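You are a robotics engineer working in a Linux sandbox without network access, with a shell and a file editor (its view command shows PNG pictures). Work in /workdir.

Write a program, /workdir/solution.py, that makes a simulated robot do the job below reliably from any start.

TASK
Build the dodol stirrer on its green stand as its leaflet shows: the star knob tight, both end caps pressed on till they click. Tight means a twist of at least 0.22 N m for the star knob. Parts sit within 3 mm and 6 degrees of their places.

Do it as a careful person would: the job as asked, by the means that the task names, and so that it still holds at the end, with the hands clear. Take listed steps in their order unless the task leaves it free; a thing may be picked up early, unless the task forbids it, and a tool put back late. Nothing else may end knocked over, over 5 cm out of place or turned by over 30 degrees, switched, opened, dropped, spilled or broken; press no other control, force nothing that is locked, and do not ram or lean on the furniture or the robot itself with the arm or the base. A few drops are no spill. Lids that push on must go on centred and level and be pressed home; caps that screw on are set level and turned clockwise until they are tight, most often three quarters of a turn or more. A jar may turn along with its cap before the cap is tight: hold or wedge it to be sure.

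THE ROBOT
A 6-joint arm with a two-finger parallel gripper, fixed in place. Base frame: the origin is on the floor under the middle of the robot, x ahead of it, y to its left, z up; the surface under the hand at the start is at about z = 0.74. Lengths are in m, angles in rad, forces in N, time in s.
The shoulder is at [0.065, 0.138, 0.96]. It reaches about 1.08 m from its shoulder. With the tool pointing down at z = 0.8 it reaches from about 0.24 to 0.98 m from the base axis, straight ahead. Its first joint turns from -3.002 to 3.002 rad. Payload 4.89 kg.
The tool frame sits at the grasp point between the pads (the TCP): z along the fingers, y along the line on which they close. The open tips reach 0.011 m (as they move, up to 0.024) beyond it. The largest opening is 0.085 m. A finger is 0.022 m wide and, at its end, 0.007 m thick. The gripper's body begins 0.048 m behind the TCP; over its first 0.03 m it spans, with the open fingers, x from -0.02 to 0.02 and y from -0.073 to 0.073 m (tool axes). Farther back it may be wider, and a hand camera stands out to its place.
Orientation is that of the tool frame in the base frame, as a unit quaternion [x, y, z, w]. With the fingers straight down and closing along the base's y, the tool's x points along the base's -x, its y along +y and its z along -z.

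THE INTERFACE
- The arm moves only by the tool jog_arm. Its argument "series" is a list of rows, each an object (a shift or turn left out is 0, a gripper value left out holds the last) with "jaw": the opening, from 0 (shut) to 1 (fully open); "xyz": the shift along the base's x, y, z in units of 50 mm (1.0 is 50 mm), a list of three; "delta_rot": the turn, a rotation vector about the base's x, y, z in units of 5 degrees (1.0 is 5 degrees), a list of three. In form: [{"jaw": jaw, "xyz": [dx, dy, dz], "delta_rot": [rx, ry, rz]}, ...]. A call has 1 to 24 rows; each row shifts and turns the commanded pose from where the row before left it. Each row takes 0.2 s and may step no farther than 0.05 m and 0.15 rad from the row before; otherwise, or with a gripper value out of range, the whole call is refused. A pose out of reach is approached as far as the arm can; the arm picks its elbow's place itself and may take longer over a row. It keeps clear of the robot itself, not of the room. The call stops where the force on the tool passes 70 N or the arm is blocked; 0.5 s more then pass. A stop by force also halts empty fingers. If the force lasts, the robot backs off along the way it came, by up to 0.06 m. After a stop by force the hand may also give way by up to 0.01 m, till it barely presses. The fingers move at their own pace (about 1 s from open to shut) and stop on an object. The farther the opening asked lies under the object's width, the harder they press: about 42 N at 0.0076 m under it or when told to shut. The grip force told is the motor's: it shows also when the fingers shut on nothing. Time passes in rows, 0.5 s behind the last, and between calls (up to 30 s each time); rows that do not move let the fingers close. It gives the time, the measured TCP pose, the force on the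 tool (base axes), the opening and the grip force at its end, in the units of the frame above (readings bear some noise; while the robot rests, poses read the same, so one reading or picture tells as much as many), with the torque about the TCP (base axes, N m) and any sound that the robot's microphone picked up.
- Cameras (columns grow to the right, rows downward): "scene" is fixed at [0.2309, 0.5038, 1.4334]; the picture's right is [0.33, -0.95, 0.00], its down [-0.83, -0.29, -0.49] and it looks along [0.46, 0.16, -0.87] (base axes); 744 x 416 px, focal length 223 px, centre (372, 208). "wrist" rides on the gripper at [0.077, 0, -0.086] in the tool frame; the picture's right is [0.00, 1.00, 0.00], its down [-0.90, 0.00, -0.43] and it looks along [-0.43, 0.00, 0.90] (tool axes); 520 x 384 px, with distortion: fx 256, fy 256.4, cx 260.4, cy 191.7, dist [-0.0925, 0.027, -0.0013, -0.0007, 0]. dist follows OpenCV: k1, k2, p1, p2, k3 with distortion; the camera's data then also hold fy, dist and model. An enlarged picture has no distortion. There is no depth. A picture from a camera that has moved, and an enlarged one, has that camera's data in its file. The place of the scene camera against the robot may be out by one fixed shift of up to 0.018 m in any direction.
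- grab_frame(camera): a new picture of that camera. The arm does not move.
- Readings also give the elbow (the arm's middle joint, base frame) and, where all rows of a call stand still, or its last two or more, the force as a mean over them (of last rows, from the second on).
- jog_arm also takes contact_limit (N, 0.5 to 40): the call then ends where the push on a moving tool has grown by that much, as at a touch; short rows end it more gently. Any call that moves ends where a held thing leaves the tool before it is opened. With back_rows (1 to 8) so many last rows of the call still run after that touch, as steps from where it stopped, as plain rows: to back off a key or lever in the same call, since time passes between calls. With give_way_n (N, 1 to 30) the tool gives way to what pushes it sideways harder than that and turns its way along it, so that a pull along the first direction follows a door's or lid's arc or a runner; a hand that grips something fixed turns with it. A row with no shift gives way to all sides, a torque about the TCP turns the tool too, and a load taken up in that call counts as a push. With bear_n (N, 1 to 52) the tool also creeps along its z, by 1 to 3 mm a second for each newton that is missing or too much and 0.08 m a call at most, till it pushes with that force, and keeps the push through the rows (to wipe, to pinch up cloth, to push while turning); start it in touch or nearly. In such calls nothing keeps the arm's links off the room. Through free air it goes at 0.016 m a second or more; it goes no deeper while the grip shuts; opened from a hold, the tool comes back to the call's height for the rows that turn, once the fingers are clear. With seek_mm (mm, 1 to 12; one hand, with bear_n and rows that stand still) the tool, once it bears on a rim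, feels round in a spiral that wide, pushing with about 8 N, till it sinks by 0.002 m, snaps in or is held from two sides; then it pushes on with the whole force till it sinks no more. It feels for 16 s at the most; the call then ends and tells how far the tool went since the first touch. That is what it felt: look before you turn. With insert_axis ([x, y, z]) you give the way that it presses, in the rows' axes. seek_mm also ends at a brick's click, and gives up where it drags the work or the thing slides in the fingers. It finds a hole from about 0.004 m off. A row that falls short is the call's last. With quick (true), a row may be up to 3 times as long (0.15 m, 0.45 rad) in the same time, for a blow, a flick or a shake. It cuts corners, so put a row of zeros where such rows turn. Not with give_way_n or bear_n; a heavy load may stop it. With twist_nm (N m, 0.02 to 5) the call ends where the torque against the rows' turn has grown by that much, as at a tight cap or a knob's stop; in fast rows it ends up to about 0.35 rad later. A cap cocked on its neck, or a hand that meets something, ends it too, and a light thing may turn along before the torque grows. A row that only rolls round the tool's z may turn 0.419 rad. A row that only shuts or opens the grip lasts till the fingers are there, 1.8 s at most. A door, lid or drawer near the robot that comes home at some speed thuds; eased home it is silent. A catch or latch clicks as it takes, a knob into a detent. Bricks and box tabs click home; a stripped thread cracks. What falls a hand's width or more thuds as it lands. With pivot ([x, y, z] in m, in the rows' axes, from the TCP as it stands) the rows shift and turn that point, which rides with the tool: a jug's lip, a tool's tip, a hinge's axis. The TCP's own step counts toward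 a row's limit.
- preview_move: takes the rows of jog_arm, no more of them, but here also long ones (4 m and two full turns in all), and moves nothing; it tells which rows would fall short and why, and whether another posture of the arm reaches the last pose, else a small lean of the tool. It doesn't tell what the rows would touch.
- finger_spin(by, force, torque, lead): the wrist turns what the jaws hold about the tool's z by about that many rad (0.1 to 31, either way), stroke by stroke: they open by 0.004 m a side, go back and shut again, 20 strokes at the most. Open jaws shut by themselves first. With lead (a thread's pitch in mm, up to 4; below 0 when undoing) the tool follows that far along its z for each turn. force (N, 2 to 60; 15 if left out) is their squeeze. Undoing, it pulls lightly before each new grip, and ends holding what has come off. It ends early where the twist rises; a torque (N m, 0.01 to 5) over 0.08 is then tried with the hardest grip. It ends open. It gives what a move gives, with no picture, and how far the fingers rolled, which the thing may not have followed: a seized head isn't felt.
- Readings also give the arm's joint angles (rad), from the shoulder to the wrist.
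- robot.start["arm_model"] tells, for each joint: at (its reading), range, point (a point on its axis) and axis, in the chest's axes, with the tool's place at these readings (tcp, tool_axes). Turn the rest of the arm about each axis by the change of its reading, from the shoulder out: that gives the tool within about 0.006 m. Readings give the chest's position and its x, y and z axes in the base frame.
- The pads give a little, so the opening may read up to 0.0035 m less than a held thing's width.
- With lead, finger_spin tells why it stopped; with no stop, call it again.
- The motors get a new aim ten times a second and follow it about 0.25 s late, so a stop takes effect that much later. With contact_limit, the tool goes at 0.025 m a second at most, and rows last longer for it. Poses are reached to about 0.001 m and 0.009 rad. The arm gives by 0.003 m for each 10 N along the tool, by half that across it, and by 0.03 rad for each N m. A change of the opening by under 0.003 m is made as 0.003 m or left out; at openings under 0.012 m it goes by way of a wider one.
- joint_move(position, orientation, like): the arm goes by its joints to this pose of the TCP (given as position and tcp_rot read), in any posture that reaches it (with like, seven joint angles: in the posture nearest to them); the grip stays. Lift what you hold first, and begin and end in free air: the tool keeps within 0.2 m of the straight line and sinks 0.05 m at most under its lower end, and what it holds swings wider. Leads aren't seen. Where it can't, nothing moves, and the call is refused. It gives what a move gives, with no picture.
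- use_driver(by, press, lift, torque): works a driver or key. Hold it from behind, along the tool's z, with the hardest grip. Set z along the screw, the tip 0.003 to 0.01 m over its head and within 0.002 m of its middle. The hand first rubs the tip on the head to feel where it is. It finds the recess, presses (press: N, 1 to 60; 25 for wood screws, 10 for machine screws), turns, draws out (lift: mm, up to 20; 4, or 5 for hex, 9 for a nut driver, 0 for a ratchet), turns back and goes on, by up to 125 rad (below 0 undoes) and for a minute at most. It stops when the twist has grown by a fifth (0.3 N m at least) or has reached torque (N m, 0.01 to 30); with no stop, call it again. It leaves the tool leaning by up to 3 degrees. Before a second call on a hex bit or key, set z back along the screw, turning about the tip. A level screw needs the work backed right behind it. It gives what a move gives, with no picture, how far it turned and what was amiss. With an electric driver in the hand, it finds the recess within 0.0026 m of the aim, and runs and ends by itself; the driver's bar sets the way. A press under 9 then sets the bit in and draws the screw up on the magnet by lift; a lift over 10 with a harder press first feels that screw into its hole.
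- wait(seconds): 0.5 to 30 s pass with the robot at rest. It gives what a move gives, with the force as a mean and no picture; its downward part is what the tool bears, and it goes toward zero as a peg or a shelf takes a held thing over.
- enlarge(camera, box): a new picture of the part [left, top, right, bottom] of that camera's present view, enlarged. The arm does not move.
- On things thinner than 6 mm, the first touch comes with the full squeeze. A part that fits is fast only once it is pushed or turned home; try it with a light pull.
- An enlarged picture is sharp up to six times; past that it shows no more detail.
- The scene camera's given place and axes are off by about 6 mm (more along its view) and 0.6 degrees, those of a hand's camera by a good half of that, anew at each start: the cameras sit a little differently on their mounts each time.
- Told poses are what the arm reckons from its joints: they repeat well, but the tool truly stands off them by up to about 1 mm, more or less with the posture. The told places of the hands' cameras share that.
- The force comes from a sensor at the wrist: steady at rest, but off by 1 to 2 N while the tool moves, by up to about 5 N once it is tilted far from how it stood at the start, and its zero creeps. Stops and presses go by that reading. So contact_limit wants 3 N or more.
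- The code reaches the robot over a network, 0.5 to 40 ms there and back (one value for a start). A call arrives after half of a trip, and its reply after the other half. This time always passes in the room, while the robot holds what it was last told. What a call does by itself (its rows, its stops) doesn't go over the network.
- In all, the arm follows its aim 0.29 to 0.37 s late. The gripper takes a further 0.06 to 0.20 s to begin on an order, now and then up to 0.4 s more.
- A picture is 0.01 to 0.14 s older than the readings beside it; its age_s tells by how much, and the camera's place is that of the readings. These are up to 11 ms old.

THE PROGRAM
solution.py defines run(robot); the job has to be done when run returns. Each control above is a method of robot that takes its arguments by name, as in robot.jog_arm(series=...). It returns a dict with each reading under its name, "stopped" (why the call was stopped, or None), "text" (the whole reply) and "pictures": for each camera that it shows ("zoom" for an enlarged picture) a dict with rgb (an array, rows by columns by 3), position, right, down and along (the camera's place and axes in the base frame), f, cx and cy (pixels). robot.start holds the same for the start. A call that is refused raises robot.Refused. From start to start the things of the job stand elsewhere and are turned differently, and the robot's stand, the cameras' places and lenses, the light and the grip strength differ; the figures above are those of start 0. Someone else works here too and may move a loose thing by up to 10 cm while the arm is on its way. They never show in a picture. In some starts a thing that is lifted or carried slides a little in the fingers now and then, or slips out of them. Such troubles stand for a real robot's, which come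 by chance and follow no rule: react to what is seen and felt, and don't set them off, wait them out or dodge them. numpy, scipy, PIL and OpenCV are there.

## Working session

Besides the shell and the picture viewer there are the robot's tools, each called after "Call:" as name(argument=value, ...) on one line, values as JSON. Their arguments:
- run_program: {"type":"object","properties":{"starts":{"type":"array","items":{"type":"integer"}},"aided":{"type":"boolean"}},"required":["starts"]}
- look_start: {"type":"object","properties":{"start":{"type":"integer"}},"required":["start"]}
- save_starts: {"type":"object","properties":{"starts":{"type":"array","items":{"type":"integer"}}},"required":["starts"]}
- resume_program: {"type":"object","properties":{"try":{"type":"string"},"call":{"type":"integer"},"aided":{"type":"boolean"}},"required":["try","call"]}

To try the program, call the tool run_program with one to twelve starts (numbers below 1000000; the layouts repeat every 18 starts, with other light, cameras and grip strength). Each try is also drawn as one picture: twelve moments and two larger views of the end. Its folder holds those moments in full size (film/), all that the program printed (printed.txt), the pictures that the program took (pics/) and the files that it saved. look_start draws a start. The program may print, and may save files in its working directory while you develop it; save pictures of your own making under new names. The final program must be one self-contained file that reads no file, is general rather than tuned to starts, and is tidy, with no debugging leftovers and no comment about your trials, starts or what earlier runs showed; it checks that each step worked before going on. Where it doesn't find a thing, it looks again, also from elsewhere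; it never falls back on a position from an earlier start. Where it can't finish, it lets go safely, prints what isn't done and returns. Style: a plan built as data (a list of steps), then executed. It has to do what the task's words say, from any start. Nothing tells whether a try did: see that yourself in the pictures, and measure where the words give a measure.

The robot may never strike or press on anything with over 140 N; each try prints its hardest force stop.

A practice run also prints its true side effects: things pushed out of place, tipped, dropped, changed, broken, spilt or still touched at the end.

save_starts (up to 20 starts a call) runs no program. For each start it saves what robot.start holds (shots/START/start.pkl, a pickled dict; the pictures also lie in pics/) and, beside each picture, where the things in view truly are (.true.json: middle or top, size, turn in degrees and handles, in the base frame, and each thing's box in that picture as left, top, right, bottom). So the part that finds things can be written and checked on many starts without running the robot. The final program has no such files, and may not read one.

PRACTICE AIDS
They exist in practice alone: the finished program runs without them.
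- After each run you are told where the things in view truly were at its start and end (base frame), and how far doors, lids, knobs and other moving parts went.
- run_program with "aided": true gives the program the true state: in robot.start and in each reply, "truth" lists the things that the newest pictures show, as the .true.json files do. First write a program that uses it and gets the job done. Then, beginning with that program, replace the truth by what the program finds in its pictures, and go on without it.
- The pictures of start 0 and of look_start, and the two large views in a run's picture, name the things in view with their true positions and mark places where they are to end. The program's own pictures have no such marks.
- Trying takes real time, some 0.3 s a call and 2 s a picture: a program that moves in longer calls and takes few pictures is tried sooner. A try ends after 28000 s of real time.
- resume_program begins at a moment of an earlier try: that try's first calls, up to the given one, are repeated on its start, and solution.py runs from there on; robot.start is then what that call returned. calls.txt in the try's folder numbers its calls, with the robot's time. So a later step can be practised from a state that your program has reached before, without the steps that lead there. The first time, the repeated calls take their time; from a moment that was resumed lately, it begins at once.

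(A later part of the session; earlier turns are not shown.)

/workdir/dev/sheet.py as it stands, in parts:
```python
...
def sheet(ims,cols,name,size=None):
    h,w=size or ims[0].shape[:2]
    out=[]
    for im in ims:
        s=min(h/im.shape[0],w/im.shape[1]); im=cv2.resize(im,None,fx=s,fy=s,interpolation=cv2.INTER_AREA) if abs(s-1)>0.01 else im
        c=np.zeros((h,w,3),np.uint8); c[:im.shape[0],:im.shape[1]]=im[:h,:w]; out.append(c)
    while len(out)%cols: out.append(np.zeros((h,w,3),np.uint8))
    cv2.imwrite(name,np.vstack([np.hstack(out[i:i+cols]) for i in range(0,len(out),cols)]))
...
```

```bash
cd /workdir/dev; cat p1_geometry.py p2_parts.py
```

```text
"""Builds the dodol stirrer on its green stand, following the leaflet."""
import itertools

import cv2
import numpy as np
from scipy.spatial import cKDTree
from scipy.spatial.transform import Rotation

MM = 1e-3
DEG = np.pi / 180
EX, EY, EZ = np.eye(3)


# ---------------------------------------------------------------- rigid motions

def unit(v):
    v = np.asarray(v, float)
    return v / (np.linalg.norm(v, axis=-1, keepdims=True) + 1e-12)


def rot(vector):
    return Rotation.from_rotvec(np.array(vector, float)).as_matrix()


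def rotvec(R):
    return Rotation.from_matrix(R[:3, :3]).as_rotvec()


def pose(R=None, p=(0, 0, 0)):
    T = np.eye(4)
    if R is not None:
        T[:3, :3] = R
    T[:3, 3] = p
    return T


def shift(x=0.0, y=0.0, z=0.0):
    return pose(None, (x, y, z))


def spin(angle, p=(0, 0, 0)):
    """A turn about z, placed at p."""
    c, s = np.cos(angle), np.sin(angle)
    return pose(np.array([[c, -s, 0], [s, c, 0], [0, 0, 1]]), p)


def inv(T):
    return pose(T[:3, :3].T, -T[:3, :3].T @ T[:3, 3])


def apply(T, points):
    return np.asarray(points) @ T[:3, :3].T + T[:3, 3]


def moved(T, by):
    return pose(T[:3, :3], T[:3, 3] + by)


def turned(T, vector, about):
    """T turned by a rotation vector about a point."""
    R = rot(vector)
    return pose(R, about - R @ about) @ T


def between(A, B, s):
    turn = rotvec(B[:3, :3] @ A[:3, :3].T)
    return pose(rot(s * turn) @ A[:3, :3], (1 - s) * A[:3, 3] + s * B[:3, 3])


def heading(T):
    return np.arctan2(T[1, 0] - T[0, 1], T[0, 0] + T[1, 1])


def tilt(T):
    return np.arccos(np.clip(T[2, 2], -1, 1))


def wrap(angle, period=2 * np.pi):
    return (angle + period / 2) % period - period / 2


def angle_between(A, B):
    return np.linalg.norm(rotvec(B[:3, :3] @ A[:3, :3].T))


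def swing(a, b):
    """The shortest rotation vector that takes direction a to direction b."""
    axis = np.cross(a, b)
    return unit(axis) * np.arctan2(np.linalg.norm(axis), np.dot(a, b))


def bearing(angle):
    return np.array([np.cos(angle), np.sin(angle), 0.0])


# ---------------------------------------------------------------- solids (sizes in mm)

def circle(r, n=24):
    a = 2 * np.pi * np.arange(n) / n
    return r * np.c_[np.cos(a), np.sin(a)]


def rectangle(x, y):
    return np.array([[1, -1], [1, 1], [-1, 1], [-1, -1]]) * [x / 2, y / 2]


class Solid:
    """A skin through rings (outline, z), given from the underside round the outside to the top."""

    def __init__(self, rings, at=None, seen=True, crease=28 * DEG):
        grid = MM * np.array([np.c_[ring, np.full(len(ring), z)] for ring, z in rings])
        if at is not None:
            grid = apply(pose(at[:3, :3], at[:3, 3] * MM), grid)
        a, b = grid[:-1], np.roll(grid[:-1], -1, 1)
        d, c = grid[1:], np.roll(grid[1:], -1, 1)
        normal = unit(1e6 * np.cross(c - a, d - b))
        faces = np.concatenate([np.stack([a, b, c], 2), np.stack([a, c, d], 2)]).reshape(-1, 3, 3)
        area = np.linalg.norm(np.cross(faces[:, 1] - faces[:, 0], faces[:, 2] - faces[:, 0]), axis=1)
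        self.faces = faces[area > 1e-12]
        edges = [np.stack([a, d, np.roll(normal, 1, 1), normal], 2).reshape(-1, 4, 3),
                 np.stack([a[1:], b[1:], normal[:-1], normal[1:]], 2).reshape(-1, 4, 3)]
        if np.allclose(grid[0], grid[-1]):
            edges.append(np.stack([a[0], b[0], normal[-1], normal[0]], 1))
        edges = np.concatenate(edges)
        bend = np.einsum('ij,ij->i', edges[:, 2], edges[:, 3])
        keep = (bend < 0.99995) & (np.linalg.norm(edges[:, 1] - edges[:, 0], axis=1) > 1e-6) & seen
        self.edges, self.creased = edges[keep], bend[keep] < np.cos(crease)


def loft(rings, **options):
    """A closed solid through the rings."""
    first, last = rings[0], rings[-1]
    return Solid([(0 * first[0], first[1]), *rings, (0 * last[0], last[1])], **options)


def prism(outline, z0, z1, **options):
    return loft([(outline, z0), (outline, z1)], **options)


def lathe(profile, n=24, **options):
    return Solid([(circle(r, n), z) for r, z in profile], **options)


def tube(inner, outer, z0, z1, **options):
    return Solid([(inner, z0), (outer, z0), (outer, z1), (inner, z1), (inner, z0)], **options)


def block(x, y, z0, z1, radius=0.0, **options):
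    """A box, with its edges rounded by the radius."""
    if not radius:
        return prism(rectangle(x, y), z0, z1, **options)
    corners = np.repeat(rectangle(x - 2 * radius, y - 2 * radius), 3, axis=0)
    angles = np.repeat(np.arange(4) - 1, 3) * np.pi / 2 + np.tile(np.arange(3), 4) * np.pi / 4
    out = radius * np.c_[np.cos(angles), np.sin(angles)]
    cut = 0.293 * radius
    return loft([(corners + 0.02 * out, z0), (corners + 0.707 * out, z0 + cut), (corners + out, z0 + radius),
                 (corners + out, z1 - radius), (corners + 0.707 * out, z1 - cut), (corners + 0.02 * out, z1)],
                crease=40 * DEG, **options)


def rod(start, end, r, **options):
    way = np.subtract(end, start)
    at = pose(rot(swing(EZ, unit(way))), start)
    return lathe([(0, 0), (r, 0), (r, np.linalg.norm(way)), (0, np.linalg.norm(way))], 12, at=at,
                 crease=np.pi, **options)


def mouth(outline, z, at=None):
    """The rim of a hole in a face that looks up: an edge to be seen, with no body."""
    rim = Solid([(1.01 * outline, z), (outline, z), (outline, z - 0.01)], at=at)
    rim.faces = rim.faces[:0]
    flat = np.linalg.norm(rim.edges[:, 1] - rim.edges[:, 0], axis=1) > 2e-5
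    rim.edges, rim.creased = rim.edges[flat], rim.creased[flat]
    rim.edges[:, 3] = rim.edges[:, 2]
    return rim


class Shape:
    """Solids joined to one body: faces that hide things, edges to be seen and points to keep clear of."""

    def __init__(self, *solids):
        self.faces = np.concatenate([s.faces for s in solids])
        self.edges = np.concatenate([s.edges for s in solids])
        self.creased = np.concatenate([s.creased for s in solids])
        self.corners = np.unique(self.faces.reshape(-1, 3).round(6), axis=0)
        low, high = self.corners.min(0), self.corners.max(0)
        self.middle = (low + high) / 2
        self.radius = np.linalg.norm(self.corners - self.middle, axis=1).max()
        self._clouds = {}

    def cloud(self, spacing=2.5 * MM):
        """Points that cover the surface."""
        if spacing not in self._clouds:
            points = []
            for a, b, c in self.faces:
                n = int(max(np.linalg.norm(b - a), np.linalg.norm(c - a), np.linalg.norm(c - b)) / (0.7 * spacing)) + 1
                i, j = np.triu_indices(n + 1)
                points.append(a + np.outer(i / n, b - a) + np.outer(1 - j / n, c - a))
            points = np.concatenate(points)
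            points = points[np.argsort(-np.linalg.norm(points - self.middle, axis=1))]
            _, first = np.unique(np.floor(points / spacing).astype(int), axis=0, return_index=True)
            self._clouds[spacing] = points[first]
        return self._clouds[spacing]
from p1_geometry import *  # DEV


# ---------------------------------------------------------------- the things of the job (sizes in mm)
# Every frame has its origin on the underside, on the axis about which the thing is fitted, and z up.

TABLE_Z = 0.74
AXLE_X, STUD_X, DOWEL_X = 60.8, 142.0, 170.0
SLOT_X = 48.2
HOLDERS = [shift(-85 * MM, y * MM, 10 * MM) for y in (140, 95, 50)]


class Kind:
    """A type of thing: its shape, the colour of its painted solids and how often it repeats about z (0: round)."""

    def __init__(self, name, colour, fold, painted, bare=(), weight_at=None):
        self.name, self.colour, self.fold = name, colour, fold
        self.shape = Shape(*painted, *bare)
        paint = Shape(*painted)
        spots = paint.cloud(paint.radius / 7)
        inner = paint.faces[np.argsort(-np.linalg.norm(np.ptp(paint.faces, axis=1), axis=1))[:20]].mean(1)
        self.spots = np.concatenate([spots[::len(spots) // 140 + 1], inner])
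        self.weight_at = np.array(weight_at) * MM if weight_at else self.shape.middle * EZ
        self.pinches = []


def cogs(count, root, waist, tip, widths):
    flank = np.c_[[root, waist, tip], np.array(widths) / 2]
    tooth = np.r_[flank * [1, -1], flank[::-1]]
    return np.concatenate([tooth @ spin(2 * np.pi * k / count)[:2, :2].T for k in range(count)])


def star(r):
    return (r + 1.6 * np.cos(np.pi * np.arange(36) / 3))[:, None] * circle(1, 36)


def make_stand():
    bolts = [prism(circle(7.5, 6), 10, 15, at=shift(45 + x, y), seen=False) for x, y in rectangle(262, 172)]
    return Kind('stand', 'green', 1, [
        block(290, 200, 0, 10, 2.5, at=shift(45)),
        lathe([(92.1, 10), (92.1, 21.8), (83.7, 21.8), (80.7, 18.7), (80.7, 10)], 48),
        block(56, 44, 7, 104, 2.5, at=shift(154))], [
        lathe([(4, 104), (4, 129.3), (3, 130.5), (0, 130.5)], at=shift(STUD_X)),
        lathe([(3.8, 104), (3.8, 115.2), (2.4, 117.2), (0, 117.2)], at=shift(DOWEL_X)), *bolts])


def make_board():
    holders = [tube(rectangle(45, 8), rectangle(54.6, 17.6), 8, 58, at=shift(*H[:2, 3] / MM)) for H in HOLDERS]
    peg = lathe([(4.8, 8), (4.8, 32), (3, 34), (0, 34)], 12, at=shift(40, 95))
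    return Kind('parts board', 'wood', 1, [block(250, 360, 0, 8)], [*holders, peg])


def make_leaflet():
    lean = pose(rot([-15 * DEG, 0, 0]))
    return Kind('leaflet', 'white', 1, [block(420, 2, 0, 320, at=lean)], [block(420, 200, 0, 1, at=shift(0, 100), seen=False)])


def make_pan():
    bends = [(-28, 99, 63), (-23.5, 131, 62), (23.5, 131, 62), (28, 99, 63)]
    handles = [rod(np.multiply(a, side), np.multiply(b, side), 3.5)
               for side in ([1, 1, 1], [1, -1, 1]) for a, b in zip(bends, bends[1:])]
    bowl = lathe([(0, 0), (78, 0), (79.8, 2), (79.8, 7), (104.1, 72), (101.1, 72), (76.1, 4.5), (0, 4.5)], 48, crease=50 * DEG)
    return Kind('pan', 'steel', 2, [bowl], [lathe([(5, 4.5), (5, 31.5), (2.8, 33.7), (0, 33.7)]), *handles])


def make_shaft():
    solids = [lathe([(5.3, 30), (5.3, 2), (7.3, 0), (11, 0), (11, 48.2), (6, 48.2), (6, 84.2), (15, 84.2), (15, 88.2),
                     (6, 88.2), (6, 114), (0, 114)], 16),
              loft([(rectangle(8.4, 8.4), 114), (rectangle(8.4, 8.4), 134.5), (rectangle(6.5, 6.5), 136.2)]),
              lathe([(2.9, 136.2), (2.9, 145), (1.9, 146), (0, 146)], 16)]
    for k in range(3):
        spoke, rim = spin(k * 120 * DEG), rectangle(54.3, 18.3)
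        solids += [Solid([(rectangle(44, 7.5), 42.2), (rim, 42.2), (rim, 48.2), (rectangle(46.2, 10), 48.2),
                          (rectangle(44, 7.5), 42.2)], at=spoke @ shift(SLOT_X)),
                   block(12, 12, 42.2, 48.2, at=spoke @ shift(15))]
    return Kind('paddle shaft', 'steel', 3, solids, weight_at=(0, 0, 55))


def make_paddle():
    blade = loft([(rectangle(38, 2), 0), (rectangle(42, 6), 5), (rectangle(42, 6), 48)], crease=15 * DEG)
    return Kind('paddle', 'brown', 2, [blade, block(50, 16, 48, 64, 1.5)], weight_at=(0, 0, 41))


def make_arm():
    return Kind('gear arm', 'green', 1, [
        block(206, 44, 0, 13, at=shift(79)), lathe([(9.8, 13), (9.8, 24), (0, 24)], at=shift(AXLE_X))], [
        mouth(circle(11), 13), mouth(circle(4.15), 13, at=shift(STUD_X)), mouth(circle(4.15), 13, at=shift(DOWEL_X)),
        lathe([(4, 24), (4, 82), (2.9, 83), (2.9, 91), (1.9, 92), (0, 92)], 16, at=shift(AXLE_X))], weight_at=(78, 0, 9))


def make_knob():
    head = loft([(star(18.3), 14.5), (star(18.3), 24.2), (star(17.5), 26.2), (star(15.5), 27)], crease=50 * DEG)
    return Kind('star knob', 'black', 6, [lathe([(4.4, 12), (4.4, 0), (10, 0), (10, 14.5)]), head], weight_at=(0, 0, 17))


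def make_bush():
    profile = [(6.3, 1.3), (7.5, 0), (9, 0), (10.5, 1.5), (10.5, 13), (16, 13), (16, 23), (6.3, 23), (6.3, 1.3)]
    return Kind('brass bush', 'brass', 0, [lathe(profile)], weight_at=(0, 0, 14.5))


def make_large_gear():
    return Kind('large gear', 'white', 4, [
        prism(cogs(28, 38.2, 42, 44.6, (4.8, 3.8, 1.5)), 0, 8.2), lathe([(38.4, 8.2), (38.4, 10), (0, 10)], 48),
        tube(rectangle(8.8, 8.8), rectangle(26.9, 26.9), 10, 22)], weight_at=(0, 0, 6))


def make_small_gear():
    return Kind('small gear', 'red', 4, [
        prism(cogs(12, 14.2, 18, 20.7, (3.85, 3.8, 1.45)), 1.5, 10), lathe([(5.5, 1.5), (5.5, 0), (14.2, 0), (14.2, 1.5)]),
        lathe([(12, 10), (12, 44.2), (0, 44.2)]), block(14.1, 14.1, 44.2, 58)], [mouth(circle(4.5), 58)], weight_at=(0, 0, 21))


def make_crank():
    grip = lathe([(7.4, 7.5), (9.2, 19), (10.4, 35.5), (9.1, 46.3), (6.8, 48), (0, 48)], 16, at=shift(54.2), crease=80 * DEG)
    return Kind('crank', 'brown', 1, [grip], [
        tube(rectangle(14.5, 14.5), rectangle(26.9, 26.9), 0, 13.6), block(52, 17.8, 0, 7.5, 1.5, at=shift(38))], weight_at=(27, 0, 9))


def make_cap(colour):
    profile = [(0, 10), (3, 10), (3, 1.2), (4.2, 0), (8.9, 0), (9, 13), (7.5, 16), (0, 16)]
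    return Kind(colour + ' end cap', colour, 0, [lathe(profile, crease=35 * DEG)])


STAND, BOARD, LEAFLET, PAN, SHAFT, PADDLE = make_stand(), make_board(), make_leaflet(), make_pan(), make_shaft(), make_paddle()
ARM, KNOB, BUSH, LARGE, SMALL, CRANK = make_arm(), make_knob(), make_bush(), make_large_gear(), make_small_gear(), make_crank()
YELLOW, BLUE = make_cap('yellow'), make_cap('blue')


# ---------------------------------------------------------------- the hand and the arm

FULL_OPENING = 85 * MM
CAMERA = pose(np.array([[0, 1, 0], [-0.9027, 0, -0.4303], [-0.4303, 0, 0.9027]]).T, (0.077, 0, -0.086))


def tip_reach(opening):
    """How far the fingertips stand beyond the TCP: they swing on links."""
    return np.sqrt((57.1 * MM) ** 2 - (opening / 2 - 5.1 * MM) ** 2) - 32 * MM


class Hand:
    """The gripper at one opening as boxes (pose, half sizes) in the tool frame."""
    _made = {}

    @classmethod
    def at(cls, opening):
        key = round(opening / MM)
        if key not in cls._made:
            cls._made[key] = cls(key)
        return cls._made[key]

    def __init__(self, opening):
        h, tip = opening / 2, tip_reach(opening * MM) / MM
        elbow = np.interp(opening, [0, 45, 85], [53, 59, 61]), np.interp(opening, [0, 45, 85], [-62, -75, -86])
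        knuckle, heel = (h + 7.6, tip - 45.5), (h + 25.5, tip - 50.5)
        pad = self._box((-11, 11), (h, h + 7), (tip - 37.5, tip))
        finger = [self._box((-8, 8), (h + 6, h + 13.5), (tip - 41, tip - 6)), self._link(knuckle, heel, 6.5, 15),
                  self._link(heel, elbow, 7, 15), self._link((12.7, -77.5), knuckle, 6, 19.5), self._link((30, -84), elbow, 7, 7)]
        body = [self._box((-18, 18), (-23, 23), (-70, -48)), self._box((-18, 18), (-41, 41), (-101, -66)),
                self._box((-56, -30), (-28, 28), (-120, -82)), self._box((36, 72), (-7, 7), (-126, -102)),
                (pose(CAMERA[:3, :3], (81, 0, -99)), np.full(3, 13.5))]
        body += [(spin(k * 45 * DEG, (0, 0, -160)), np.array([39, 17, 60])) for k in range(4)]
        mirror = spin(np.pi)
        self.pads = self._scaled([pad, (mirror @ pad[0], pad[1])])
        self.fingers = self._scaled(finger + [(mirror @ T, half) for T, half in finger])
        self.body = self._scaled(body)
        self.boxes = self.pads + self.fingers + self.body
        self.tip_points = self._skin(self.pads + [self.fingers[0], self.fingers[5]], 3.7 * MM, tip * MM - 24 * MM)
        self.back_points = np.r_[self._skin(self.pads + self.fingers, 9 * MM, -1, tip * MM - 22 * MM), self._skin(self.body, 14 * MM, -1)]
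        self.faces = np.concatenate([apply(T, block(*2 * (half[:2] / MM + 0.7), -half[2] / MM - 0.7, half[2] / MM + 0.7).faces)
                                     for T, half in self.pads + self.fingers + self.body[:2]])

    @staticmethod
    def _box(*spans):
        return pose(None, np.mean(spans, 1)), np.ptp(spans, axis=1) / 2

    @staticmethod
    def _link(a, b, radius, half_width):
        way = np.subtract(b, a)
        turn = rot([np.arctan2(way[1], way[0]), 0, 0])
        return pose(turn, (0, *np.add(a, b) / 2)), np.array([half_width, np.hypot(*way) / 2 + 0.8 * radius, radius])

    @staticmethod
    def _scaled(boxes):
        return [(pose(T[:3, :3], T[:3, 3] * MM), half * MM) for T, half in boxes]

    @staticmethod
    def _skin(boxes, spacing, z_from, z_to=1.0):
        points = []
        for T, half in boxes:
            grid = np.stack(np.meshgrid(*(np.linspace(-s, s, int(2 * s / spacing) + 2) for s in half)), -1).reshape(-1, 3)
            points.append(apply(T, grid[(np.abs(grid) > half - 1e-9).any(1)]))
        points = np.concatenate(points)
        return points[(points[:, 2] >= z_from) & (points[:, 2] <= z_to)]

    @staticmethod
    def distance(points, boxes):
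        """The least distance of the points, given in the tool frame, from the boxes."""
        gaps = (np.abs(apply(inv(T), points)) - half for T, half in boxes)
        return min(np.linalg.norm(np.maximum(gap, 0), axis=1).min() for gap in gaps)


class Arm:
    """Kinematics of the arm in its elbow-up posture; the lengths come from the robot's own model."""

    def __init__(self, start):
        model = start['arm_model']
        points, axes = np.array(model['point']), np.array(model['axis'])
        self.limits = np.delete(np.array(model['range']), 2, 0)
        self.base = points[0] + start['chest position']
        flat = lambda v: np.linalg.norm(v - (v @ axes[1]) * axes[1])
        self.upper, self.fore = flat(points[3] - points[1]), flat(points[4] - points[3])
        self.side = (points[5] - points[0]) @ axes[1]
        self.wrist = -(points[6] - points[5]) @ axes[5]
        self.tool = (np.array(model['tcp']) - points[5]) @ axes[6]

    def joints(self, T, margin=0.06):
        """Joint angles for a tool pose, or None if it is out of easy reach."""
        axis = T[:3, 2]
        centre = T[:3, 3] - self.tool * axis - self.base
        radius = np.hypot(centre[0], centre[1])
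        if radius < 0.22:
            return None
        q1 = np.arctan2(centre[1], centre[0]) - np.arcsin(self.side / radius)
        out, side = bearing(q1), bearing(q1 + np.pi / 2)
        if abs(axis @ side) > 0.94:
            return None
        link = unit(np.cross(axis, side))
        end = centre - self.wrist * link
        x, z = end @ out, end[2]
        cosine = (x * x + z * z - self.upper ** 2 - self.fore ** 2) / (2 * self.upper * self.fore)
        if not -0.85 < cosine < np.cos(0.1 + 2 * margin):
            return None
        q3 = np.arccos(cosine)
        q2 = np.arctan2(x, z) - np.arctan2(self.fore * np.sin(q3), self.upper + self.fore * cosine)
        q4 = q2 + q3 - np.arctan2(-link[2], link @ out)
        q = np.array([q1, q2, q3, q4, np.arccos(axis @ side), np.arctan2(np.cross(T[:3, 0], link) @ axis, -link @ T[:3, 0])])
        within = (q > self.limits[:, 0] + margin).all() and (q < self.limits[:, 1] - margin).all()
        return q if within and q4 > -0.5 else None

    def chain(self, q):
        out, side = bearing(q[0]), bearing(q[0] + np.pi / 2)
        lean = lambda a: np.sin(a) * out + np.cos(a) * EZ
        elbow = self.base + self.upper * lean(q[1])
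        end = elbow + self.fore * lean(q[1] + q[2])
        link = lean(q[1] + q[2] - q[3] + np.pi / 2)
        axis = np.cos(q[4]) * side - np.sin(q[4]) * np.cross(link, side)
        return side, elbow, end, link, axis

    def tool_pose(self, q):
        side, _, end, link, axis = self.chain(q)
        x = -np.cos(q[5]) * link - np.sin(q[5]) * np.cross(axis, link)
        return pose(np.array([x, np.cross(axis, x), axis]).T, end + self.side * side + self.wrist * link + self.tool * axis)

    def balls(self, q):
        """Centres and radii of balls that wrap the links."""
        side, elbow, end, link, axis = self.chain(q)
        corner = end + self.side * side
        centre = corner + self.wrist * link
        runs = [(self.base + 0.138 * side, elbow + 0.138 * side, 0.056, 6), (elbow + 0.14 * side, elbow + 0.01 * side, 0.062, 3),
                (elbow + 0.007 * side, end + 0.007 * side, 0.043, 9), (end - 0.018 * side, corner, 0.043, 4),
                (corner - 0.015 * link, centre + 0.01 * link, 0.043, 4), (centre - 0.025 * axis, centre + 0.09 * axis, 0.043, 4)]
        return (np.concatenate([np.linspace(a, b, n) for a, b, _, n in runs]),
                np.concatenate([np.full(n, r) for _, _, r, n in runs]))
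```

```bash
cd /workdir/dev; cat p3_fit.py xlib.py sheet.py
```

```text
from p1_geometry import *  # DEV


# ---------------------------------------------------------------- pictures and edge fitting

class View:
    """An undistorted picture with its camera. `mount` holds the correction of the camera's told place."""

    def __init__(self, picture, mount):
        self.rgb = np.ascontiguousarray(picture['rgb'])
        self.height, self.width = self.rgb.shape[:2]
        self.f = picture['f']
        self.centre = np.array([picture['cx'], picture['cy']]) - 0.5
        axes = np.array([picture['right'], picture['down'], picture['along']]).T
        self.told = pose(Rotation.from_matrix(axes).as_matrix(), picture['position'])
        self.mount = mount
        self.hidden = np.zeros((0, 3, 3))
        self.tone = cv2.GaussianBlur(np.log(self.rgb.astype(np.float32) + 20), (0, 0), 0.8)

    @property
    def camera(self):
        return self.told @ self.mount

    def pixels(self, seen):
        """Pixels of points given in the camera's frame."""
        return self.f * seen[..., :2] / np.maximum(seen[..., 2:], 1e-3) + self.centre

    def project(self, points):
        return self.pixels(apply(inv(self.camera), points))

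    def inside(self, pixels, margin=2):
        return ((pixels > margin) & (pixels < [self.width - 1 - margin, self.height - 1 - margin])).all(-1)

    def on_plane(self, pixels, z):
        """Where the pixels' rays meet a level plane."""
        flat = (np.asarray(pixels, float) - self.centre) / self.f
        rays = np.concatenate([flat, np.ones_like(flat[..., :1])], -1) @ self.camera[:3, :3].T
        return self.camera[:3, 3] + rays * ((z - self.camera[2, 3]) / rays[..., 2:])

    def scale(self, point):
        """Pixels to a metre at a point."""
        return self.f / max(apply(inv(self.camera), point)[2], 0.02)


def covered(points, faces, slack=0.8 * MM):
    """Which points lie behind one of the faces; both in the camera's frame."""
    if not len(faces) or not len(points):
        return np.zeros(len(points), bool)
    faces = faces[(faces[:, :, 2] > 0.005).all(1)]
    flat, spot = faces[:, :, :2] / faces[:, :, 2:], points[:, :2] / points[:, 2:]
    faces = faces[((flat.max(1) > spot.min(0)) & (flat.min(1) < spot.max(0))).all(1)]
    a, b, c = faces[:, 0], faces[:, 1], faces[:, 2]
    sides = np.stack([np.cross(b, c), np.cross(c, a), np.cross(a, b)])
    volume = np.einsum('ij,ij->i', a, sides[0])
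    front = volume < -1e-13
    sides = (sides[:, front] / volume[front, None]).astype(np.float32)
    near = (points * (1 - slack / np.linalg.norm(points, axis=1, keepdims=True))).astype(np.float32)
    u, v, w = (near @ side.T for side in sides)
    return ((u >= 0) & (v >= 0) & (w >= 0) & (u + v + w > 1)).any(1)


def outline(shape, T, view, others=None, count=320):
    """Points on the edges of a shape that a view shows: (edge numbers, points in the shape's frame)."""
    seen = inv(view.camera) @ T
    eye = inv(seen)[:3, 3]
    edges = shape.edges
    ray = eye - edges[:, 0]
    first, second = (np.einsum('ij,ij->i', ray, edges[:, k]) > 0 for k in (2, 3))
    chosen = np.flatnonzero((first != second) | (shape.creased & first))
    ends = view.pixels(apply(seen, edges[chosen, :2]))
    length = np.minimum(np.linalg.norm(ends[:, 1] - ends[:, 0], axis=1), 2000)
    total = np.r_[0, np.cumsum(length)]
    step = max(total[-1] / count, 2.5)
    marks = np.arange(step / 2, total[-1], step)
    k = np.searchsorted(total, marks) - 1
    number, part = chosen[k], ((marks - total[k]) / length[k])[:, None]
    points = edges[number, 0] * (1 - part) + edges[number, 1] * part
    there = apply(seen, points)
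    keep = view.inside(view.pixels(there)) & (there[:, 2] > 0.02)
    number, points, there = number[keep], points[keep], there[keep]
    faces = [apply(seen, shape.faces), view.hidden]
    if others is not None:
        faces.append(apply(inv(view.camera), others))
    keep = ~covered(there, np.concatenate(faces))
    return number[keep], points[keep]


class Match:
    """The edges in a picture that lie near a shape's outline, and how a motion would shift that outline."""

    def __init__(self, shape, T, view, visible, reach):
        self.number, self.local = visible
        seen = inv(view.camera) @ T
        self.points = apply(T, self.local)
        self.seen = apply(seen, self.local)
        way = unit(shape.edges[self.number, 1] - shape.edges[self.number, 0]) @ seen[:3, :3].T
        self.pixels = view.pixels(self.seen)
        along = unit(view.pixels(self.seen + 1e-4 * way) - self.pixels)
        self.normal = np.c_[-along[:, 1], along[:, 0]]
        depth = self.seen[:, 2:]
        self.slope = np.c_[self.normal, -(self.normal * self.seen[:, :2]).sum(1, keepdims=True) / depth] * view.f / depth
        self.world_slope = self.slope @ view.camera[:3, :3].T
        self.offsets, self.strength = self._search(view, along, reach)

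    def _search(self, view, along, reach, keep=5):
        steps = np.arange(-reach - 2, reach + 3, dtype=np.float32)
        lines = []
        for side in (-1.5, 0, 1.5):
            at = (self.pixels + side * along)[:, None] + steps[:, None] * self.normal[:, None]
            at = at.astype(np.float32)
            lines.append(cv2.remap(view.tone, at[..., 0], at[..., 1], cv2.INTER_LINEAR, borderMode=cv2.BORDER_REPLICATE))
        mean = sum(lines) / 3
        across = contrast((mean[:, 2:] - mean[:, :-2]) / 2)
        edge = np.maximum(across - contrast((lines[2] - lines[0])[:, 1:-1] / 3), 0)
        left, mid, right = across[:, :-2], across[:, 1:-1], across[:, 2:]
        peak = np.where((mid > left) & (mid >= right), edge[:, 1:-1], 0)
        exact = steps[2:-2] + 0.5 * (left - right) / np.minimum(left - 2 * mid + right, -1e-9)
        best = np.argsort(-peak / (1 + np.abs(steps[2:-2]) / reach), axis=1)[:, :keep]
        peak = np.take_along_axis(peak, best, 1)
        return np.where(peak > 0, np.take_along_axis(exact, best, 1), 99), peak ** 2 / (peak ** 2 + 0.025 ** 2)

    def pull(self, shifted, spread):
        """For each point: how far its edge is off, and the weight of that."""
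        off = self.offsets - shifted[:, None]
        weight = self.strength * np.exp(-0.5 * (off / spread) ** 2)
        total = weight.sum(1)
        return (weight * off).sum(1) / (total + 1e-9), total / (total + 0.15)

    def support(self, spread):
        return (self.strength * np.exp(-0.5 * (self.offsets / spread) ** 2)).max(1)

    def by_body(self, about):
        """Pixel shift for a turn about a point and a shift of the shape, in base axes."""
        return np.c_[np.cross(self.points - about, self.world_slope), self.world_slope]

    def by_mount(self):
        """Pixel shift for a turn and a shift of the camera, in its own axes."""
        return -np.c_[np.cross(self.seen, self.slope), self.slope]


def contrast(step):
    """The size of a step in log colour; a change of hue counts more than one of brightness."""
    grey = step.mean(-1, keepdims=True)
    return np.sqrt(grey[..., 0] ** 2 + 3 * ((step - grey) ** 2).mean(-1))
"""exploration helpers (development only)"""
import numpy as np, cv2, pickle
from scipy.spatial.transform import Rotation as Rot
Z=np.array([0,0,1.])
def unit(v): v=np.asarray(v,float); return v/np.linalg.norm(v)
def pose(R=np.eye(3),p=(0,0,0)):
    T=np.eye(4); T[:3,:3]=R; T[:3,3]=p; return T
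def rv(v): return Rot.from_rotvec(v).as_matrix()
def inv(T): return pose(T[:3,:3].T,-T[:3,:3].T@T[:3,3])
s_,c_=0.4303,0.9027
CAM=pose(np.array([[0,1,0],[-c_,0,-s_],[-s_,0,c_]]).T,[0.077,0,-0.086])
def ik(T):
    a=T[:3,2]; w2=T[:3,3]-0.242*a-np.array([0.06,0,0.96])
    r=np.hypot(w2[0],w2[1])
    if r<0.2: return None
    q1=np.arctan2(w2[1],w2[0])-np.arcsin(0.134/r)
    u=np.array([np.cos(q1),np.sin(q1),0]); v=np.array([-u[1],u[0],0])
    w=np.cross(a,v)
    if np.linalg.norm(w)<0.2: return None
    w=unit(w); q6=np.arccos(a@v)
    phi=np.arctan2(-w[2],w@u)
    p=w2-0.1*w; x,z=p@u,p[2]; d=np.hypot(x,z)
    c=(d*d-0.425**2-0.392**2)/(2*0.425*0.392)
    if abs(c)>1: return None
    q4=np.arccos(c); q2=np.arctan2(x,z)-np.arctan2(0.392*np.sin(q4),0.425+0.392*np.cos(q4))
    q5=q2+q4-phi
    q7=np.arctan2(np.cross(-w,T[:3,0])@a,-w@T[:3,0])
    if q4>2.8 or q4<0.15 or abs(q7)>3.0 or q5<-1.1 or q5>4.7: return None
    return np.array([q1,q2,0,q4,q5,q6,q7])
class X:
    def __init__(s,robot):
        s.r=robot; s.last=robot.start; s.log=[]; s.truth={}
    def T(s): return pose(Rot.from_quat(s.last['tcp_rot']).as_matrix(),s.last['position'])
    def jm(s,T):
        q=ik(T)
        if q is None: print('no ik'); return False
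        try: s.last=s.r.joint_move(position=T[:3,3].tolist(),orientation=Rot.from_matrix(T[:3,:3]).as_quat().tolist(),like=q.tolist())
        except s.r.Refused as e: print('refused',e); return False
        if s.last['stopped']: print('stopped',s.last['stopped'])
        return True
    def line(s,T,step=0.045,jaw=None,**kw):
        T0=s.T(); d=T[:3,3]-T0[:3,3]; w=Rot.from_matrix(T[:3,:3]@T0[:3,:3].T).as_rotvec()
        n=int(max(1,np.ceil(np.linalg.norm(d)/step),np.ceil(np.linalg.norm(w)/0.14)))
        row={'xyz':(d/n/0.05).tolist(),'delta_rot':(np.degrees(w)/n/5).tolist()}
        if jaw is not None: row['jaw']=jaw/0.085
        while n>0:
            s.last=s.r.jog_arm(series=[row]*min(n,24),**kw); n-=24
            if s.last['stopped']: print('stopped',s.last['stopped']); break
        return s.last
    def jaw(s,w):
        s.last=s.r.jog_arm(series=[{'jaw':w/0.085}]); return s.last
    def campose(s,P,az,el,D):
        """camera looks at P from azimuth az / elevation el, fingers above the view"""
        along=-np.array([np.cos(el)*np.cos(az),np.cos(el)*np.sin(az),np.sin(el)])
        right=np.array([np.sin(az),-np.cos(az),0])
        return pose(np.array([right,np.cross(along,right),along]).T,np.asarray(P)-D*along)
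    def zoom(s,P,rad,tag,cam='wrist'):
        if cam=='wrist': C=s.T()@CAM; f,cx,cy=256,260,192; asp=520/384
        else:
            p=s.scene; C=pose(np.array([p['right'],p['down'],p['along']]).T,p['position']); f,cx,cy=p['f'],p['cx'],p['cy']; asp=744/416
        q=inv(C)@np.r_[P,1]; u,v=f*q[0]/q[2]+cx,f*q[1]/q[2]+cy; h=max(f*rad/q[2],32); w=h*asp
        r=s.r.enlarge(camera=cam,box=[max(0,int(u-w)),max(0,int(v-h)),min(2*int(cx),int(u+w)),min(2*int(cy),int(v+h))])
        s.log.append(dict(tag=tag,cam=cam,pic=r['pictures']['zoom'],T=s.T(),q=s.last['joint angles'],w=s.last['grip_width'],truth=r.get('truth')))
    def save(s,name='log.pkl'): pickle.dump(s.log,open(name,'wb'))
import pickle,sys,cv2,numpy as np
def sheet(ims,cols,name,size=None):
    h,w=size or ims[0].shape[:2]
    out=[]
    for im in ims:
        s=min(h/im.shape[0],w/im.shape[1]); im=cv2.resize(im,None,fx=s,fy=s,interpolation=cv2.INTER_AREA) if abs(s-1)>0.01 else im
        c=np.zeros((h,w,3),np.uint8); c[:im.shape[0],:im.shape[1]]=im[:h,:w]; out.append(c)
    while len(out)%cols: out.append(np.zeros((h,w,3),np.uint8))
    cv2.imwrite(name,np.vstack([np.hstack(out[i:i+cols]) for i in range(0,len(out),cols)]))
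if __name__=='__main__':
    log=pickle.load(open(sys.argv[1],'rb')); idx=eval(sys.argv[2])
    ims=[]
    for i in idx:
        im=log[i]['pic']['rgb'][:,:,::-1].copy(); cv2.putText(im,str(i),(5,20),0,0.7,(0,0,255),2); ims.append(im)
    sheet(ims,int(sys.argv[3]) if len(sys.argv)>3 else 3,'/workdir/tmp/s.png',(384,520))
```

```bash
cd /workdir; cat dev/measure.py; cat solution.py; ls shots shots/0 shots/0/pics; cat shots/0/pics/*scene*.true.json | head -c 3500; ls runs pics start0/pics
```

```text
"""joint fit of mount, poses and shape parameters (development only)"""
import sys,pickle; sys.path.insert(0,'/workdir/dev')
from p3_fit import *
from sheet import sheet
def draw(view,items,scale=1):
    im=cv2.resize(view.rgb[:,:,::-1],None,fx=scale,fy=scale,interpolation=cv2.INTER_CUBIC)
    for sh,T in items:
        n,p=outline(sh,T,view,count=900)
        for u in view.project(apply(T,p)): 
            a=((u+0.5)*scale-0.5).round().astype(int); im[a[1],a[0]]=(0,255,255) 
    return im
class Obj:
    def __init__(s,make,par,T,views,free='xyzabc',fixed=()):
        s.make,s.par,s.T,s.views,s.free,s.fixed=make,dict(par),T,views,free,fixed
    def shape(s,**d): 
        p=dict(s.par)
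        for k in d: p[k]+=d[k]
        return s.make(type('P',(),p))
def joint(objs,mount,spreads,fit_mount=True,fit_shape=True,prior=1.0,verbose=False):
    for sp in spreads:
        cols=6; info=[]
        for o in objs:
            names=[k for k in o.par if k not in o.fixed] if fit_shape else []
            info.append((cols,names)); cols+=6+len(names)
        blocks=[]; P=np.zeros(cols); P[:3]=1/0.01**2; P[3:6]=1/0.005**2
        if not fit_mount: P[:6]=1e16
        for o,(c,names) in zip(objs,info):
            sh=o.shape(); ds=[o.shape(**{k:0.01}) for k in names]
            for i,k in enumerate('abcxyz'): P[c+i]=1e16 if k not in o.free else (1/0.2**2 if i<3 else 1/0.02**2)
            P[c+6:c+6+len(names)]=prior
            for v in o.views:
                vis=outline(sh,o.T,v,count=500)
                if len(vis[0])<3: continue
                spx=max(sp*MM*v.scale(apply(o.T,sh.middle)),0.9)
                m=Match(sh,o.T,v,vis,int(2.5*spx+2))
                J=np.zeros((len(vis[0]),cols)); J[:,c:c+6]=m.by_body(o.T[:3,3])
                if v.mount is mount: J[:,:6]=m.by_mount()
                e=sh.edges[vis[0]]; t=(np.linalg.norm(vis[1]-e[:,0],axis=1)/np.linalg.norm(e[:,1]-e[:,0],axis=1))[:,None]
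                for i,d in enumerate(ds):
                    if len(d.edges)!=len(sh.edges): print('topology',names[i]); continue
                    e2=d.edges[vis[0]]; dp=(e2[:,0]*(1-t)+e2[:,1]*t-vis[1])/0.01
                    J[:,c+6+i]=((dp@o.T[:3,:3].T)*m.world_slope).sum(1)
                blocks.append((m,J,spx))
        x=np.zeros(cols)
        for it in range(6):
            H=np.diag(P); g=-P*x
            for m,J,spx in blocks:
                r,w=m.pull(J@x,spx); w=w/spx**2*0.2
                H=H+(J.T*w)@J; g=g+J.T@(w*r)
            x=x+np.linalg.solve(H,g)
        mount[:]=mount@pose(rot(x[:3]),x[3:6]); sd=np.sqrt(np.diag(np.linalg.inv(H)))
        for o,(c,names) in zip(objs,info):
            o.T=moved(turned(o.T,x[c:c+3],o.T[:3,3]),x[c+3:c+6]); o.sd={}
            for i,k in enumerate(names): o.par[k]+=x[c+6+i]; o.sd[k]=sd[c+6+i]
    if verbose: print('support',[round(float(m.support(1.0).mean()),2) for m,J,s in blocks])
def report(o,name=''):
    print(name,'at',(o.T[:3,3]*1000).round(1),'yaw %.1f tilt %.1f'%(heading(o.T)/DEG,tilt(o.T)/DEG),', '.join('%s=%.2f%s'%(k,v,'?' if getattr(o,'sd',{}).get(k,0)>0.3 else '') for k,v in o.par.items()))
def tri(obs):
    """triangulate [(view,(u,v))...]"""
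    A=np.zeros((3,3)); b=np.zeros(3)
    for v,px in obs:
        o=v.camera[:3,3]; d=unit(v.camera[:3,:3]@np.r_[(np.array(px)-v.centre)/v.f,1]); M=np.eye(3)-np.outer(d,d); A+=M; b+=M@o
    return np.linalg.solve(A,b)
import sys; sys.path.insert(0,'/workdir/dev')
from xlib import *
def down(yaw,p):
    y=np.array([np.cos(yaw),np.sin(yaw),0]); z=-Z
    return pose(np.array([np.cross(y,z),y,z]).T,p)
def run(robot):
    x=X(robot); x.scene=robot.start['pictures']['scene']; d=np.radians
    def frame(a,xhint,p):
        a=unit(a); y=unit(np.cross(a,xhint)); return pose(np.array([np.cross(y,a),y,a]).T,p)
    for xh,w in (([-1,0,0],0.085),([-1,0,0],0.045),([-1,0,0],0.0),([0,1,0],0.0),([0,-1,0],0.085),([0.7,0.7,0],0.03)):
        T=frame([-0.45,0,-0.85],xh,[0.42,0.48,0.96])
        if x.jm(T):
            x.jaw(w); x.zoom(T[:3,3]-0.08*T[:3,2],0.12,'grip',cam='scene')
    def off(c,yaw,dx): return [c[0]+dx*np.cos(d(yaw)),c[1]+dx*np.sin(d(yaw))]
    jobs=[('bush',[0.627,-0.007,0.776],d(0),0.032,0.025),('small',[0.666,-0.138,0.805],d(69),0.024,0.04),('knob',[0.742,-0.218,0.783],d(92),0.036,0.025),
          ('cap',[0.541,0.061,0.770],d(90),0.018,0.02),('large',[0.519,-0.2,0.776],d(77),0.027,0.05),
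          ('arm',off((0.606,0.251),-122,0.0)+[0.7655],d(148),0.044,0.11),('shaft',off((0.89,-0.231),0,-0.0143)+[0.862],d(90),0.012,0.08),('pan',[0.643,0.539,0.772],d(90),0.01,0.12)]
    for n,p,yaw,w,rad in jobs:
        G=down(yaw,p); U=G.copy(); U[2,3]=1.0
        if ik(G) is None: print('skip',n); continue
        if ik(U) is None: U[2,3]=0.94
        x.jm(U); x.jaw(w+0.016); A=G.copy(); A[2,3]+=0.06; x.line(A)
        x.zoom(np.array(p),rad,n+' before')
        r=x.line(G,step=0.01,contact_limit=8)
        r=x.jaw(0.0); print(n,'width',r['grip_width'],r['grip_force'],r['position'],r['wrist_force'])
        x.line(U); T=x.T(); x.zoom(T[:3,3]+0.01*T[:3,2],min(rad,0.07),n+' held')
        M=down(np.pi/2,[0.42,0.36,1.05]); x.line(M); way=[M]
        for a,xh,p in (([-0.25,0.6,-0.7],[-1,0,0.3],[0.40,0.42,1.05]),([-0.6,0.75,0.2],[0,0,-1],[0.36,0.42,1.1])):
            T=frame(a,xh,p); print(ik(T))
            x.line(T); way.append(T); T=x.T(); x.zoom(T[:3,3]+(0.05 if n=='shaft' else 0.018)*T[:3,2],rad,n+' under',cam='scene')
        x.line(way[1]); x.line(M); x.line(U); x.line(A); x.line(G,step=0.01,contact_limit=6); x.jaw(w+0.016); x.line(U)
        x.save()
shots:
0
1
10
11
12
13
14
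15
16
17
2
3
4
5
6
7
8
9

shots/0:
pics
start.pkl

shots/0/pics:
000_scene.json
000_scene.png
000_scene.true.json
000_wrist.json
000_wrist.png
000_wrist.true.json
{"time_s": 0.0, "things": [{"name": "stirrer pan", "centre": [0.135, 0.727, 0.776], "size": [0.207, 0.269, 0.072], "yaw": 58.0, "tilt": 0, "foot_top_z": [0.74, 0.812], "box": [212, 292, 321, 395]}, {"name": "paddle shaft", "centre": [0.76, 0.54, 0.813], "size": [0.121, 0.139, 0.146], "yaw": -129.0, "tilt": 0, "foot_top_z": [0.74, 0.886], "box": [388, 146, 424, 181]}, {"name": "stirrer paddle", "centre": [0.446, 0.652, 0.756], "size": [0.05, 0.016, 0.064], "yaw": 52.0, "tilt": 83, "foot_top_z": [0.744, 0.768], "box": [338, 228, 362, 250]}, {"name": "stirrer paddle", "centre": [0.391, 0.59, 0.756], "size": [0.05, 0.016, 0.064], "yaw": 56.0, "tilt": 83, "foot_top_z": [0.744, 0.768], "box": [350, 249, 375, 274]}, {"name": "stirrer paddle", "centre": [0.667, 0.166, 0.751], "size": [0.05, 0.016, 0.064], "yaw": -84.0, "tilt": 81, "foot_top_z": [0.734, 0.769], "box": [506, 217, 524, 238]}, {"name": "gear arm", "centre": [0.269, 0.336, 0.786], "size": [0.206, 0.044, 0.092], "yaw": -128.0, "tilt": 0, "foot_top_z": [0.74, 0.832], "box": [406, 299, 472, 388]}, {"name": "brass bush", "centre": [0.539, 0.434, 0.753], "size": [0.031, 0.031, 0.023], "yaw": -137.0, "tilt": 65, "foot_top_z": [0.735, 0.772], "box": [418, 231, 429, 241]}, {"name": "large gear", "centre": [0.434, 0.274, 0.756], "size": [0.089, 0.089, 0.022], "yaw": 146.0, "tilt": 6, "foot_top_z": [0.739, 0.773], "box": [454, 269, 486, 302]}, {"name": "small gear", "centre": [0.566, 0.56, 0.779], "size": [0.041, 0.041, 0.058], "yaw": 169.0, "tilt": 0, "foot_top_z": [0.75, 0.808], "box": [383, 206, 395, 222]}, {"name": "crank", "centre": [0.64, 0.358, 0.772], "size":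 [0.078, 0.027, 0.048], "yaw": -110.0, "tilt": 0, "foot_top_z": [0.748, 0.796], "box": [441, 206, 468, 225]}, {"name": "star knob", "centre": [0.471, 0.515, 0.763], "size": [0.039, 0.034, 0.027], "yaw": -138.0, "tilt": 0, "foot_top_z": [0.75, 0.777], "box": [388, 238, 400, 252]}, {"name": "yellow end cap", "centre": [0.817, 0.269, 0.748], "size": [0.018, 0.018, 0.016], "yaw": 113.0, "tilt": 0, "foot_top_z": [0.74, 0.756]}, {"name": "blue end cap", "centre": [0.498, 0.395, 0.748], "size": [0.018, 0.018, 0.016], "yaw": 77.0, "tilt": 0, "foot_top_z": [0.74, 0.756], "box": [430, 248, 436, 255]}]}pics:

runs:
002_start12
003_start12
004_start12
005_start12
006_start8

start0/pics:
000_scene.json
000_scene.png
000_wrist.json
000_wrist.png
```

View /workdir/start0/pics/000_scene.png

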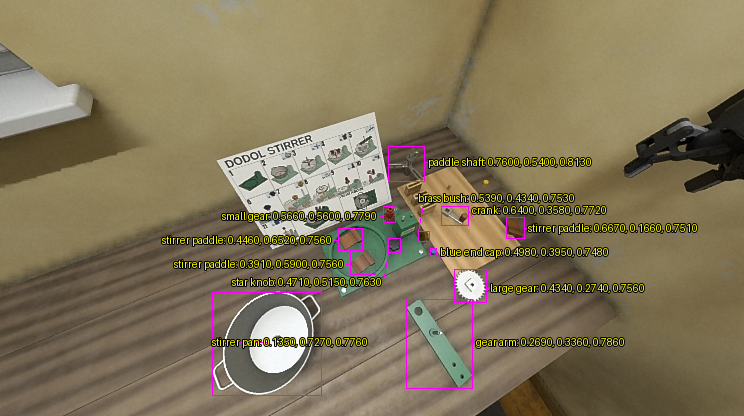

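View /workdir/start0/pics/000_wrist.png

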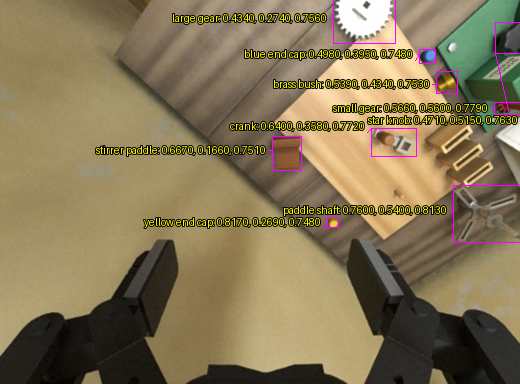

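```bash
cd /workdir/dev; cat > v1.py <<'E'
import pickle,cv2,numpy as np
from sheet import sheet
for a in (0,9):
    ims=[]
    for s in range(a,a+9):
        st=pickle.load(open(f'/workdir/shots/{s}/start.pkl','rb'))
        im=st['pictures']['scene']['rgb'][:,:,::-1].copy(); cv2.putText(im,str(s),(5,30),0,1,(0,0,255),2); ims.append(im)
        p=st['pictures']['scene']
        print(s,np.round(p['position'],2),np.round(p['along'],2),p['f'],p['rgb'].shape,st['position'],np.round(st['chest position'],3), st['pictures']['wrist']['f'])
    sheet(ims,3,f'/workdir/tmp/all{a}.png',(370,660))
E
python v1.py; python -c "
import pickle
s=pickle.load(open('/workdir/shots/0/start.pkl','rb')); print(s.keys()); print(s['text']); print({k:v for k,v in s['pictures']['wrist'].items() if k!='rgb'})"
```

```text
0 [0.23 0.5  1.43] [ 0.46  0.16 -0.87] 223.1 (416, 744, 3) [0.6101, 0.1156, 1.1174] [0.   0.   0.96] 256.0
1 [0.4  0.64 1.43] [-0.1  -0.41 -0.9 ] 254.0 (416, 744, 3) [0.0035, 0.5069, 1.0537] [-0.    0.    0.96] 256.0
2 [0.05 0.65 1.44] [ 0.17 -0.18 -0.97] 244.0 (416, 744, 3) [-0.0513, 0.5499, 1.1297] [-0.   -0.    0.96] 256.0
3 [0.4  0.65 1.43] [ 0.1  -0.14 -0.98] 267.7 (416, 744, 3) [0.383, 0.3782, 1.0666] [0.   0.   0.96] 256.0
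4 [0.06 0.51 1.43] [ 0.46  0.3  -0.83] 298.4 (416, 744, 3) [0.4945, 0.376, 1.0758] [-0.    0.    0.96] 256.0
5 [0.07 0.65 1.28] [ 0.85 -0.18 -0.5 ] 248.0 (416, 744, 3) [0.4692, 0.2577, 1.0751] [ 0.   -0.    0.96] 256.0
6 [0.23 0.5  1.27] [ 0.55 -0.1  -0.83] 223.1 (416, 744, 3) [0.5559, -0.0705, 1.0603] [-0.    0.    0.96] 256.0
7 [0.06 0.5  1.27] [ 0.49  0.04 -0.87] 223.1 (416, 744, 3) [0.5547, 0.0316, 1.106] [0.   0.   0.96] 256.0
8 [0.07 0.5  1.28] [ 0.86 -0.06 -0.51] 223.1 (416, 744, 3) [0.4648, -0.1829, 1.1001] [-0.   -0.    0.96] 256.0
9 [0.06 0.51 1.27] [ 0.24  0.36 -0.9 ] 223.1 (416, 744, 3) [0.4724, 0.4273, 1.069] [-0.   -0.    0.96] 256.0
10 [0.06 0.65 1.43] [ 0.45  0.03 -0.89] 299.6 (416, 744, 3) [0.4973, 0.2932, 1.073] [ 0.   -0.    0.96] 256.0
11 [0.4  0.64 1.43] [-0.03 -0.33 -0.94] 250.2 (416, 744, 3) [0.2597, 0.4194, 1.1285] [0.   0.   0.96] 256.0
12 [0.23 0.5  1.44] [ 0.27  0.14 -0.95] 309.1 (416, 744, 3) [0.4075, 0.2657, 1.0378] [-0.    0.    0.96] 256.0
13 [0.4  0.64 1.43] [-0.1  -0.41 -0.91] 250.1 (416, 744, 3) [0.5259, 0.1931, 1.091] [-0.    0.    0.96] 256.0
14 [0.06 0.64 1.43] [ 0.35 -0.26 -0.9 ] 268.1 (416, 744, 3) [0.4186, 0.4188, 1.0617] [ 0.   -0.    0.96] 256.0
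15 [0.4  0.65 1.43] [ 0.19 -0.11 -0.98] 223.1 (416, 744, 3) [0.3142, 0.4795, 1.0518] [0.   0.   0.96] 256.0
16 [0.06 0.65 1.44] [ 0.38 -0.13 -0.92] 260.4 (416, 744, 3) [0.2773, 0.4008, 1.0563] [ 0.   -0.    0.96] 256.0
17 [0.06 0.49 1.43] [ 0.4  -0.28 -0.88] 223.1 (416, 744, 3) [0.494, 0.1634, 1.1285] [-0.   -0.    0.96] 256.0
dict_keys(['stopped', 'text', 'time_s', 'position', 'tcp_rot', 'wrist_force', 'torque', 'grip_width', 'grip_force', 'joint angles', 'elbow', 'chest position', 'chest axes', 'pictures', 'arm_model'])
time_s: 0.0
position: [0.6101, 0.1156, 1.1174]
tcp_rot: [0.0, 1.0, 0.001, 0.0]
wrist_force: [0.0, 0.0, 0.0]
torque: [0.0, 0.0, 0.0]
grip_width: 0.0853
grip_force: 0.1
joint angles: [-0.035, 0.127, 0.0, 1.499, 1.628, 1.569, -0.033]
elbow: [0.1139, 0.0052, 1.382]
chest position: [0.0, 0.0001, 0.9599]
chest axes: [[1.0, 0.0, 0.0], [0.0, 1.0, 0.0], [0.0, 0.0, 1.0]]
{'position': array([0.5325, 0.1155, 1.2033]), 'right': array([1.e-04, 1.e+00, 1.e-03]), 'down': array([ 9.027e-01, -6.000e-04,  4.303e-01]), 'along': array([ 4.303e-01,  9.000e-04, -9.027e-01]), 'f': 256.0, 'cx': 260.4, 'cy': 191.7, 'fy': 256.4, 'dist': array([-0.0925,  0.027 , -0.0013, -0.0007,  0.    ]), 'model': 'radial', 'age_s': 0.022}
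```

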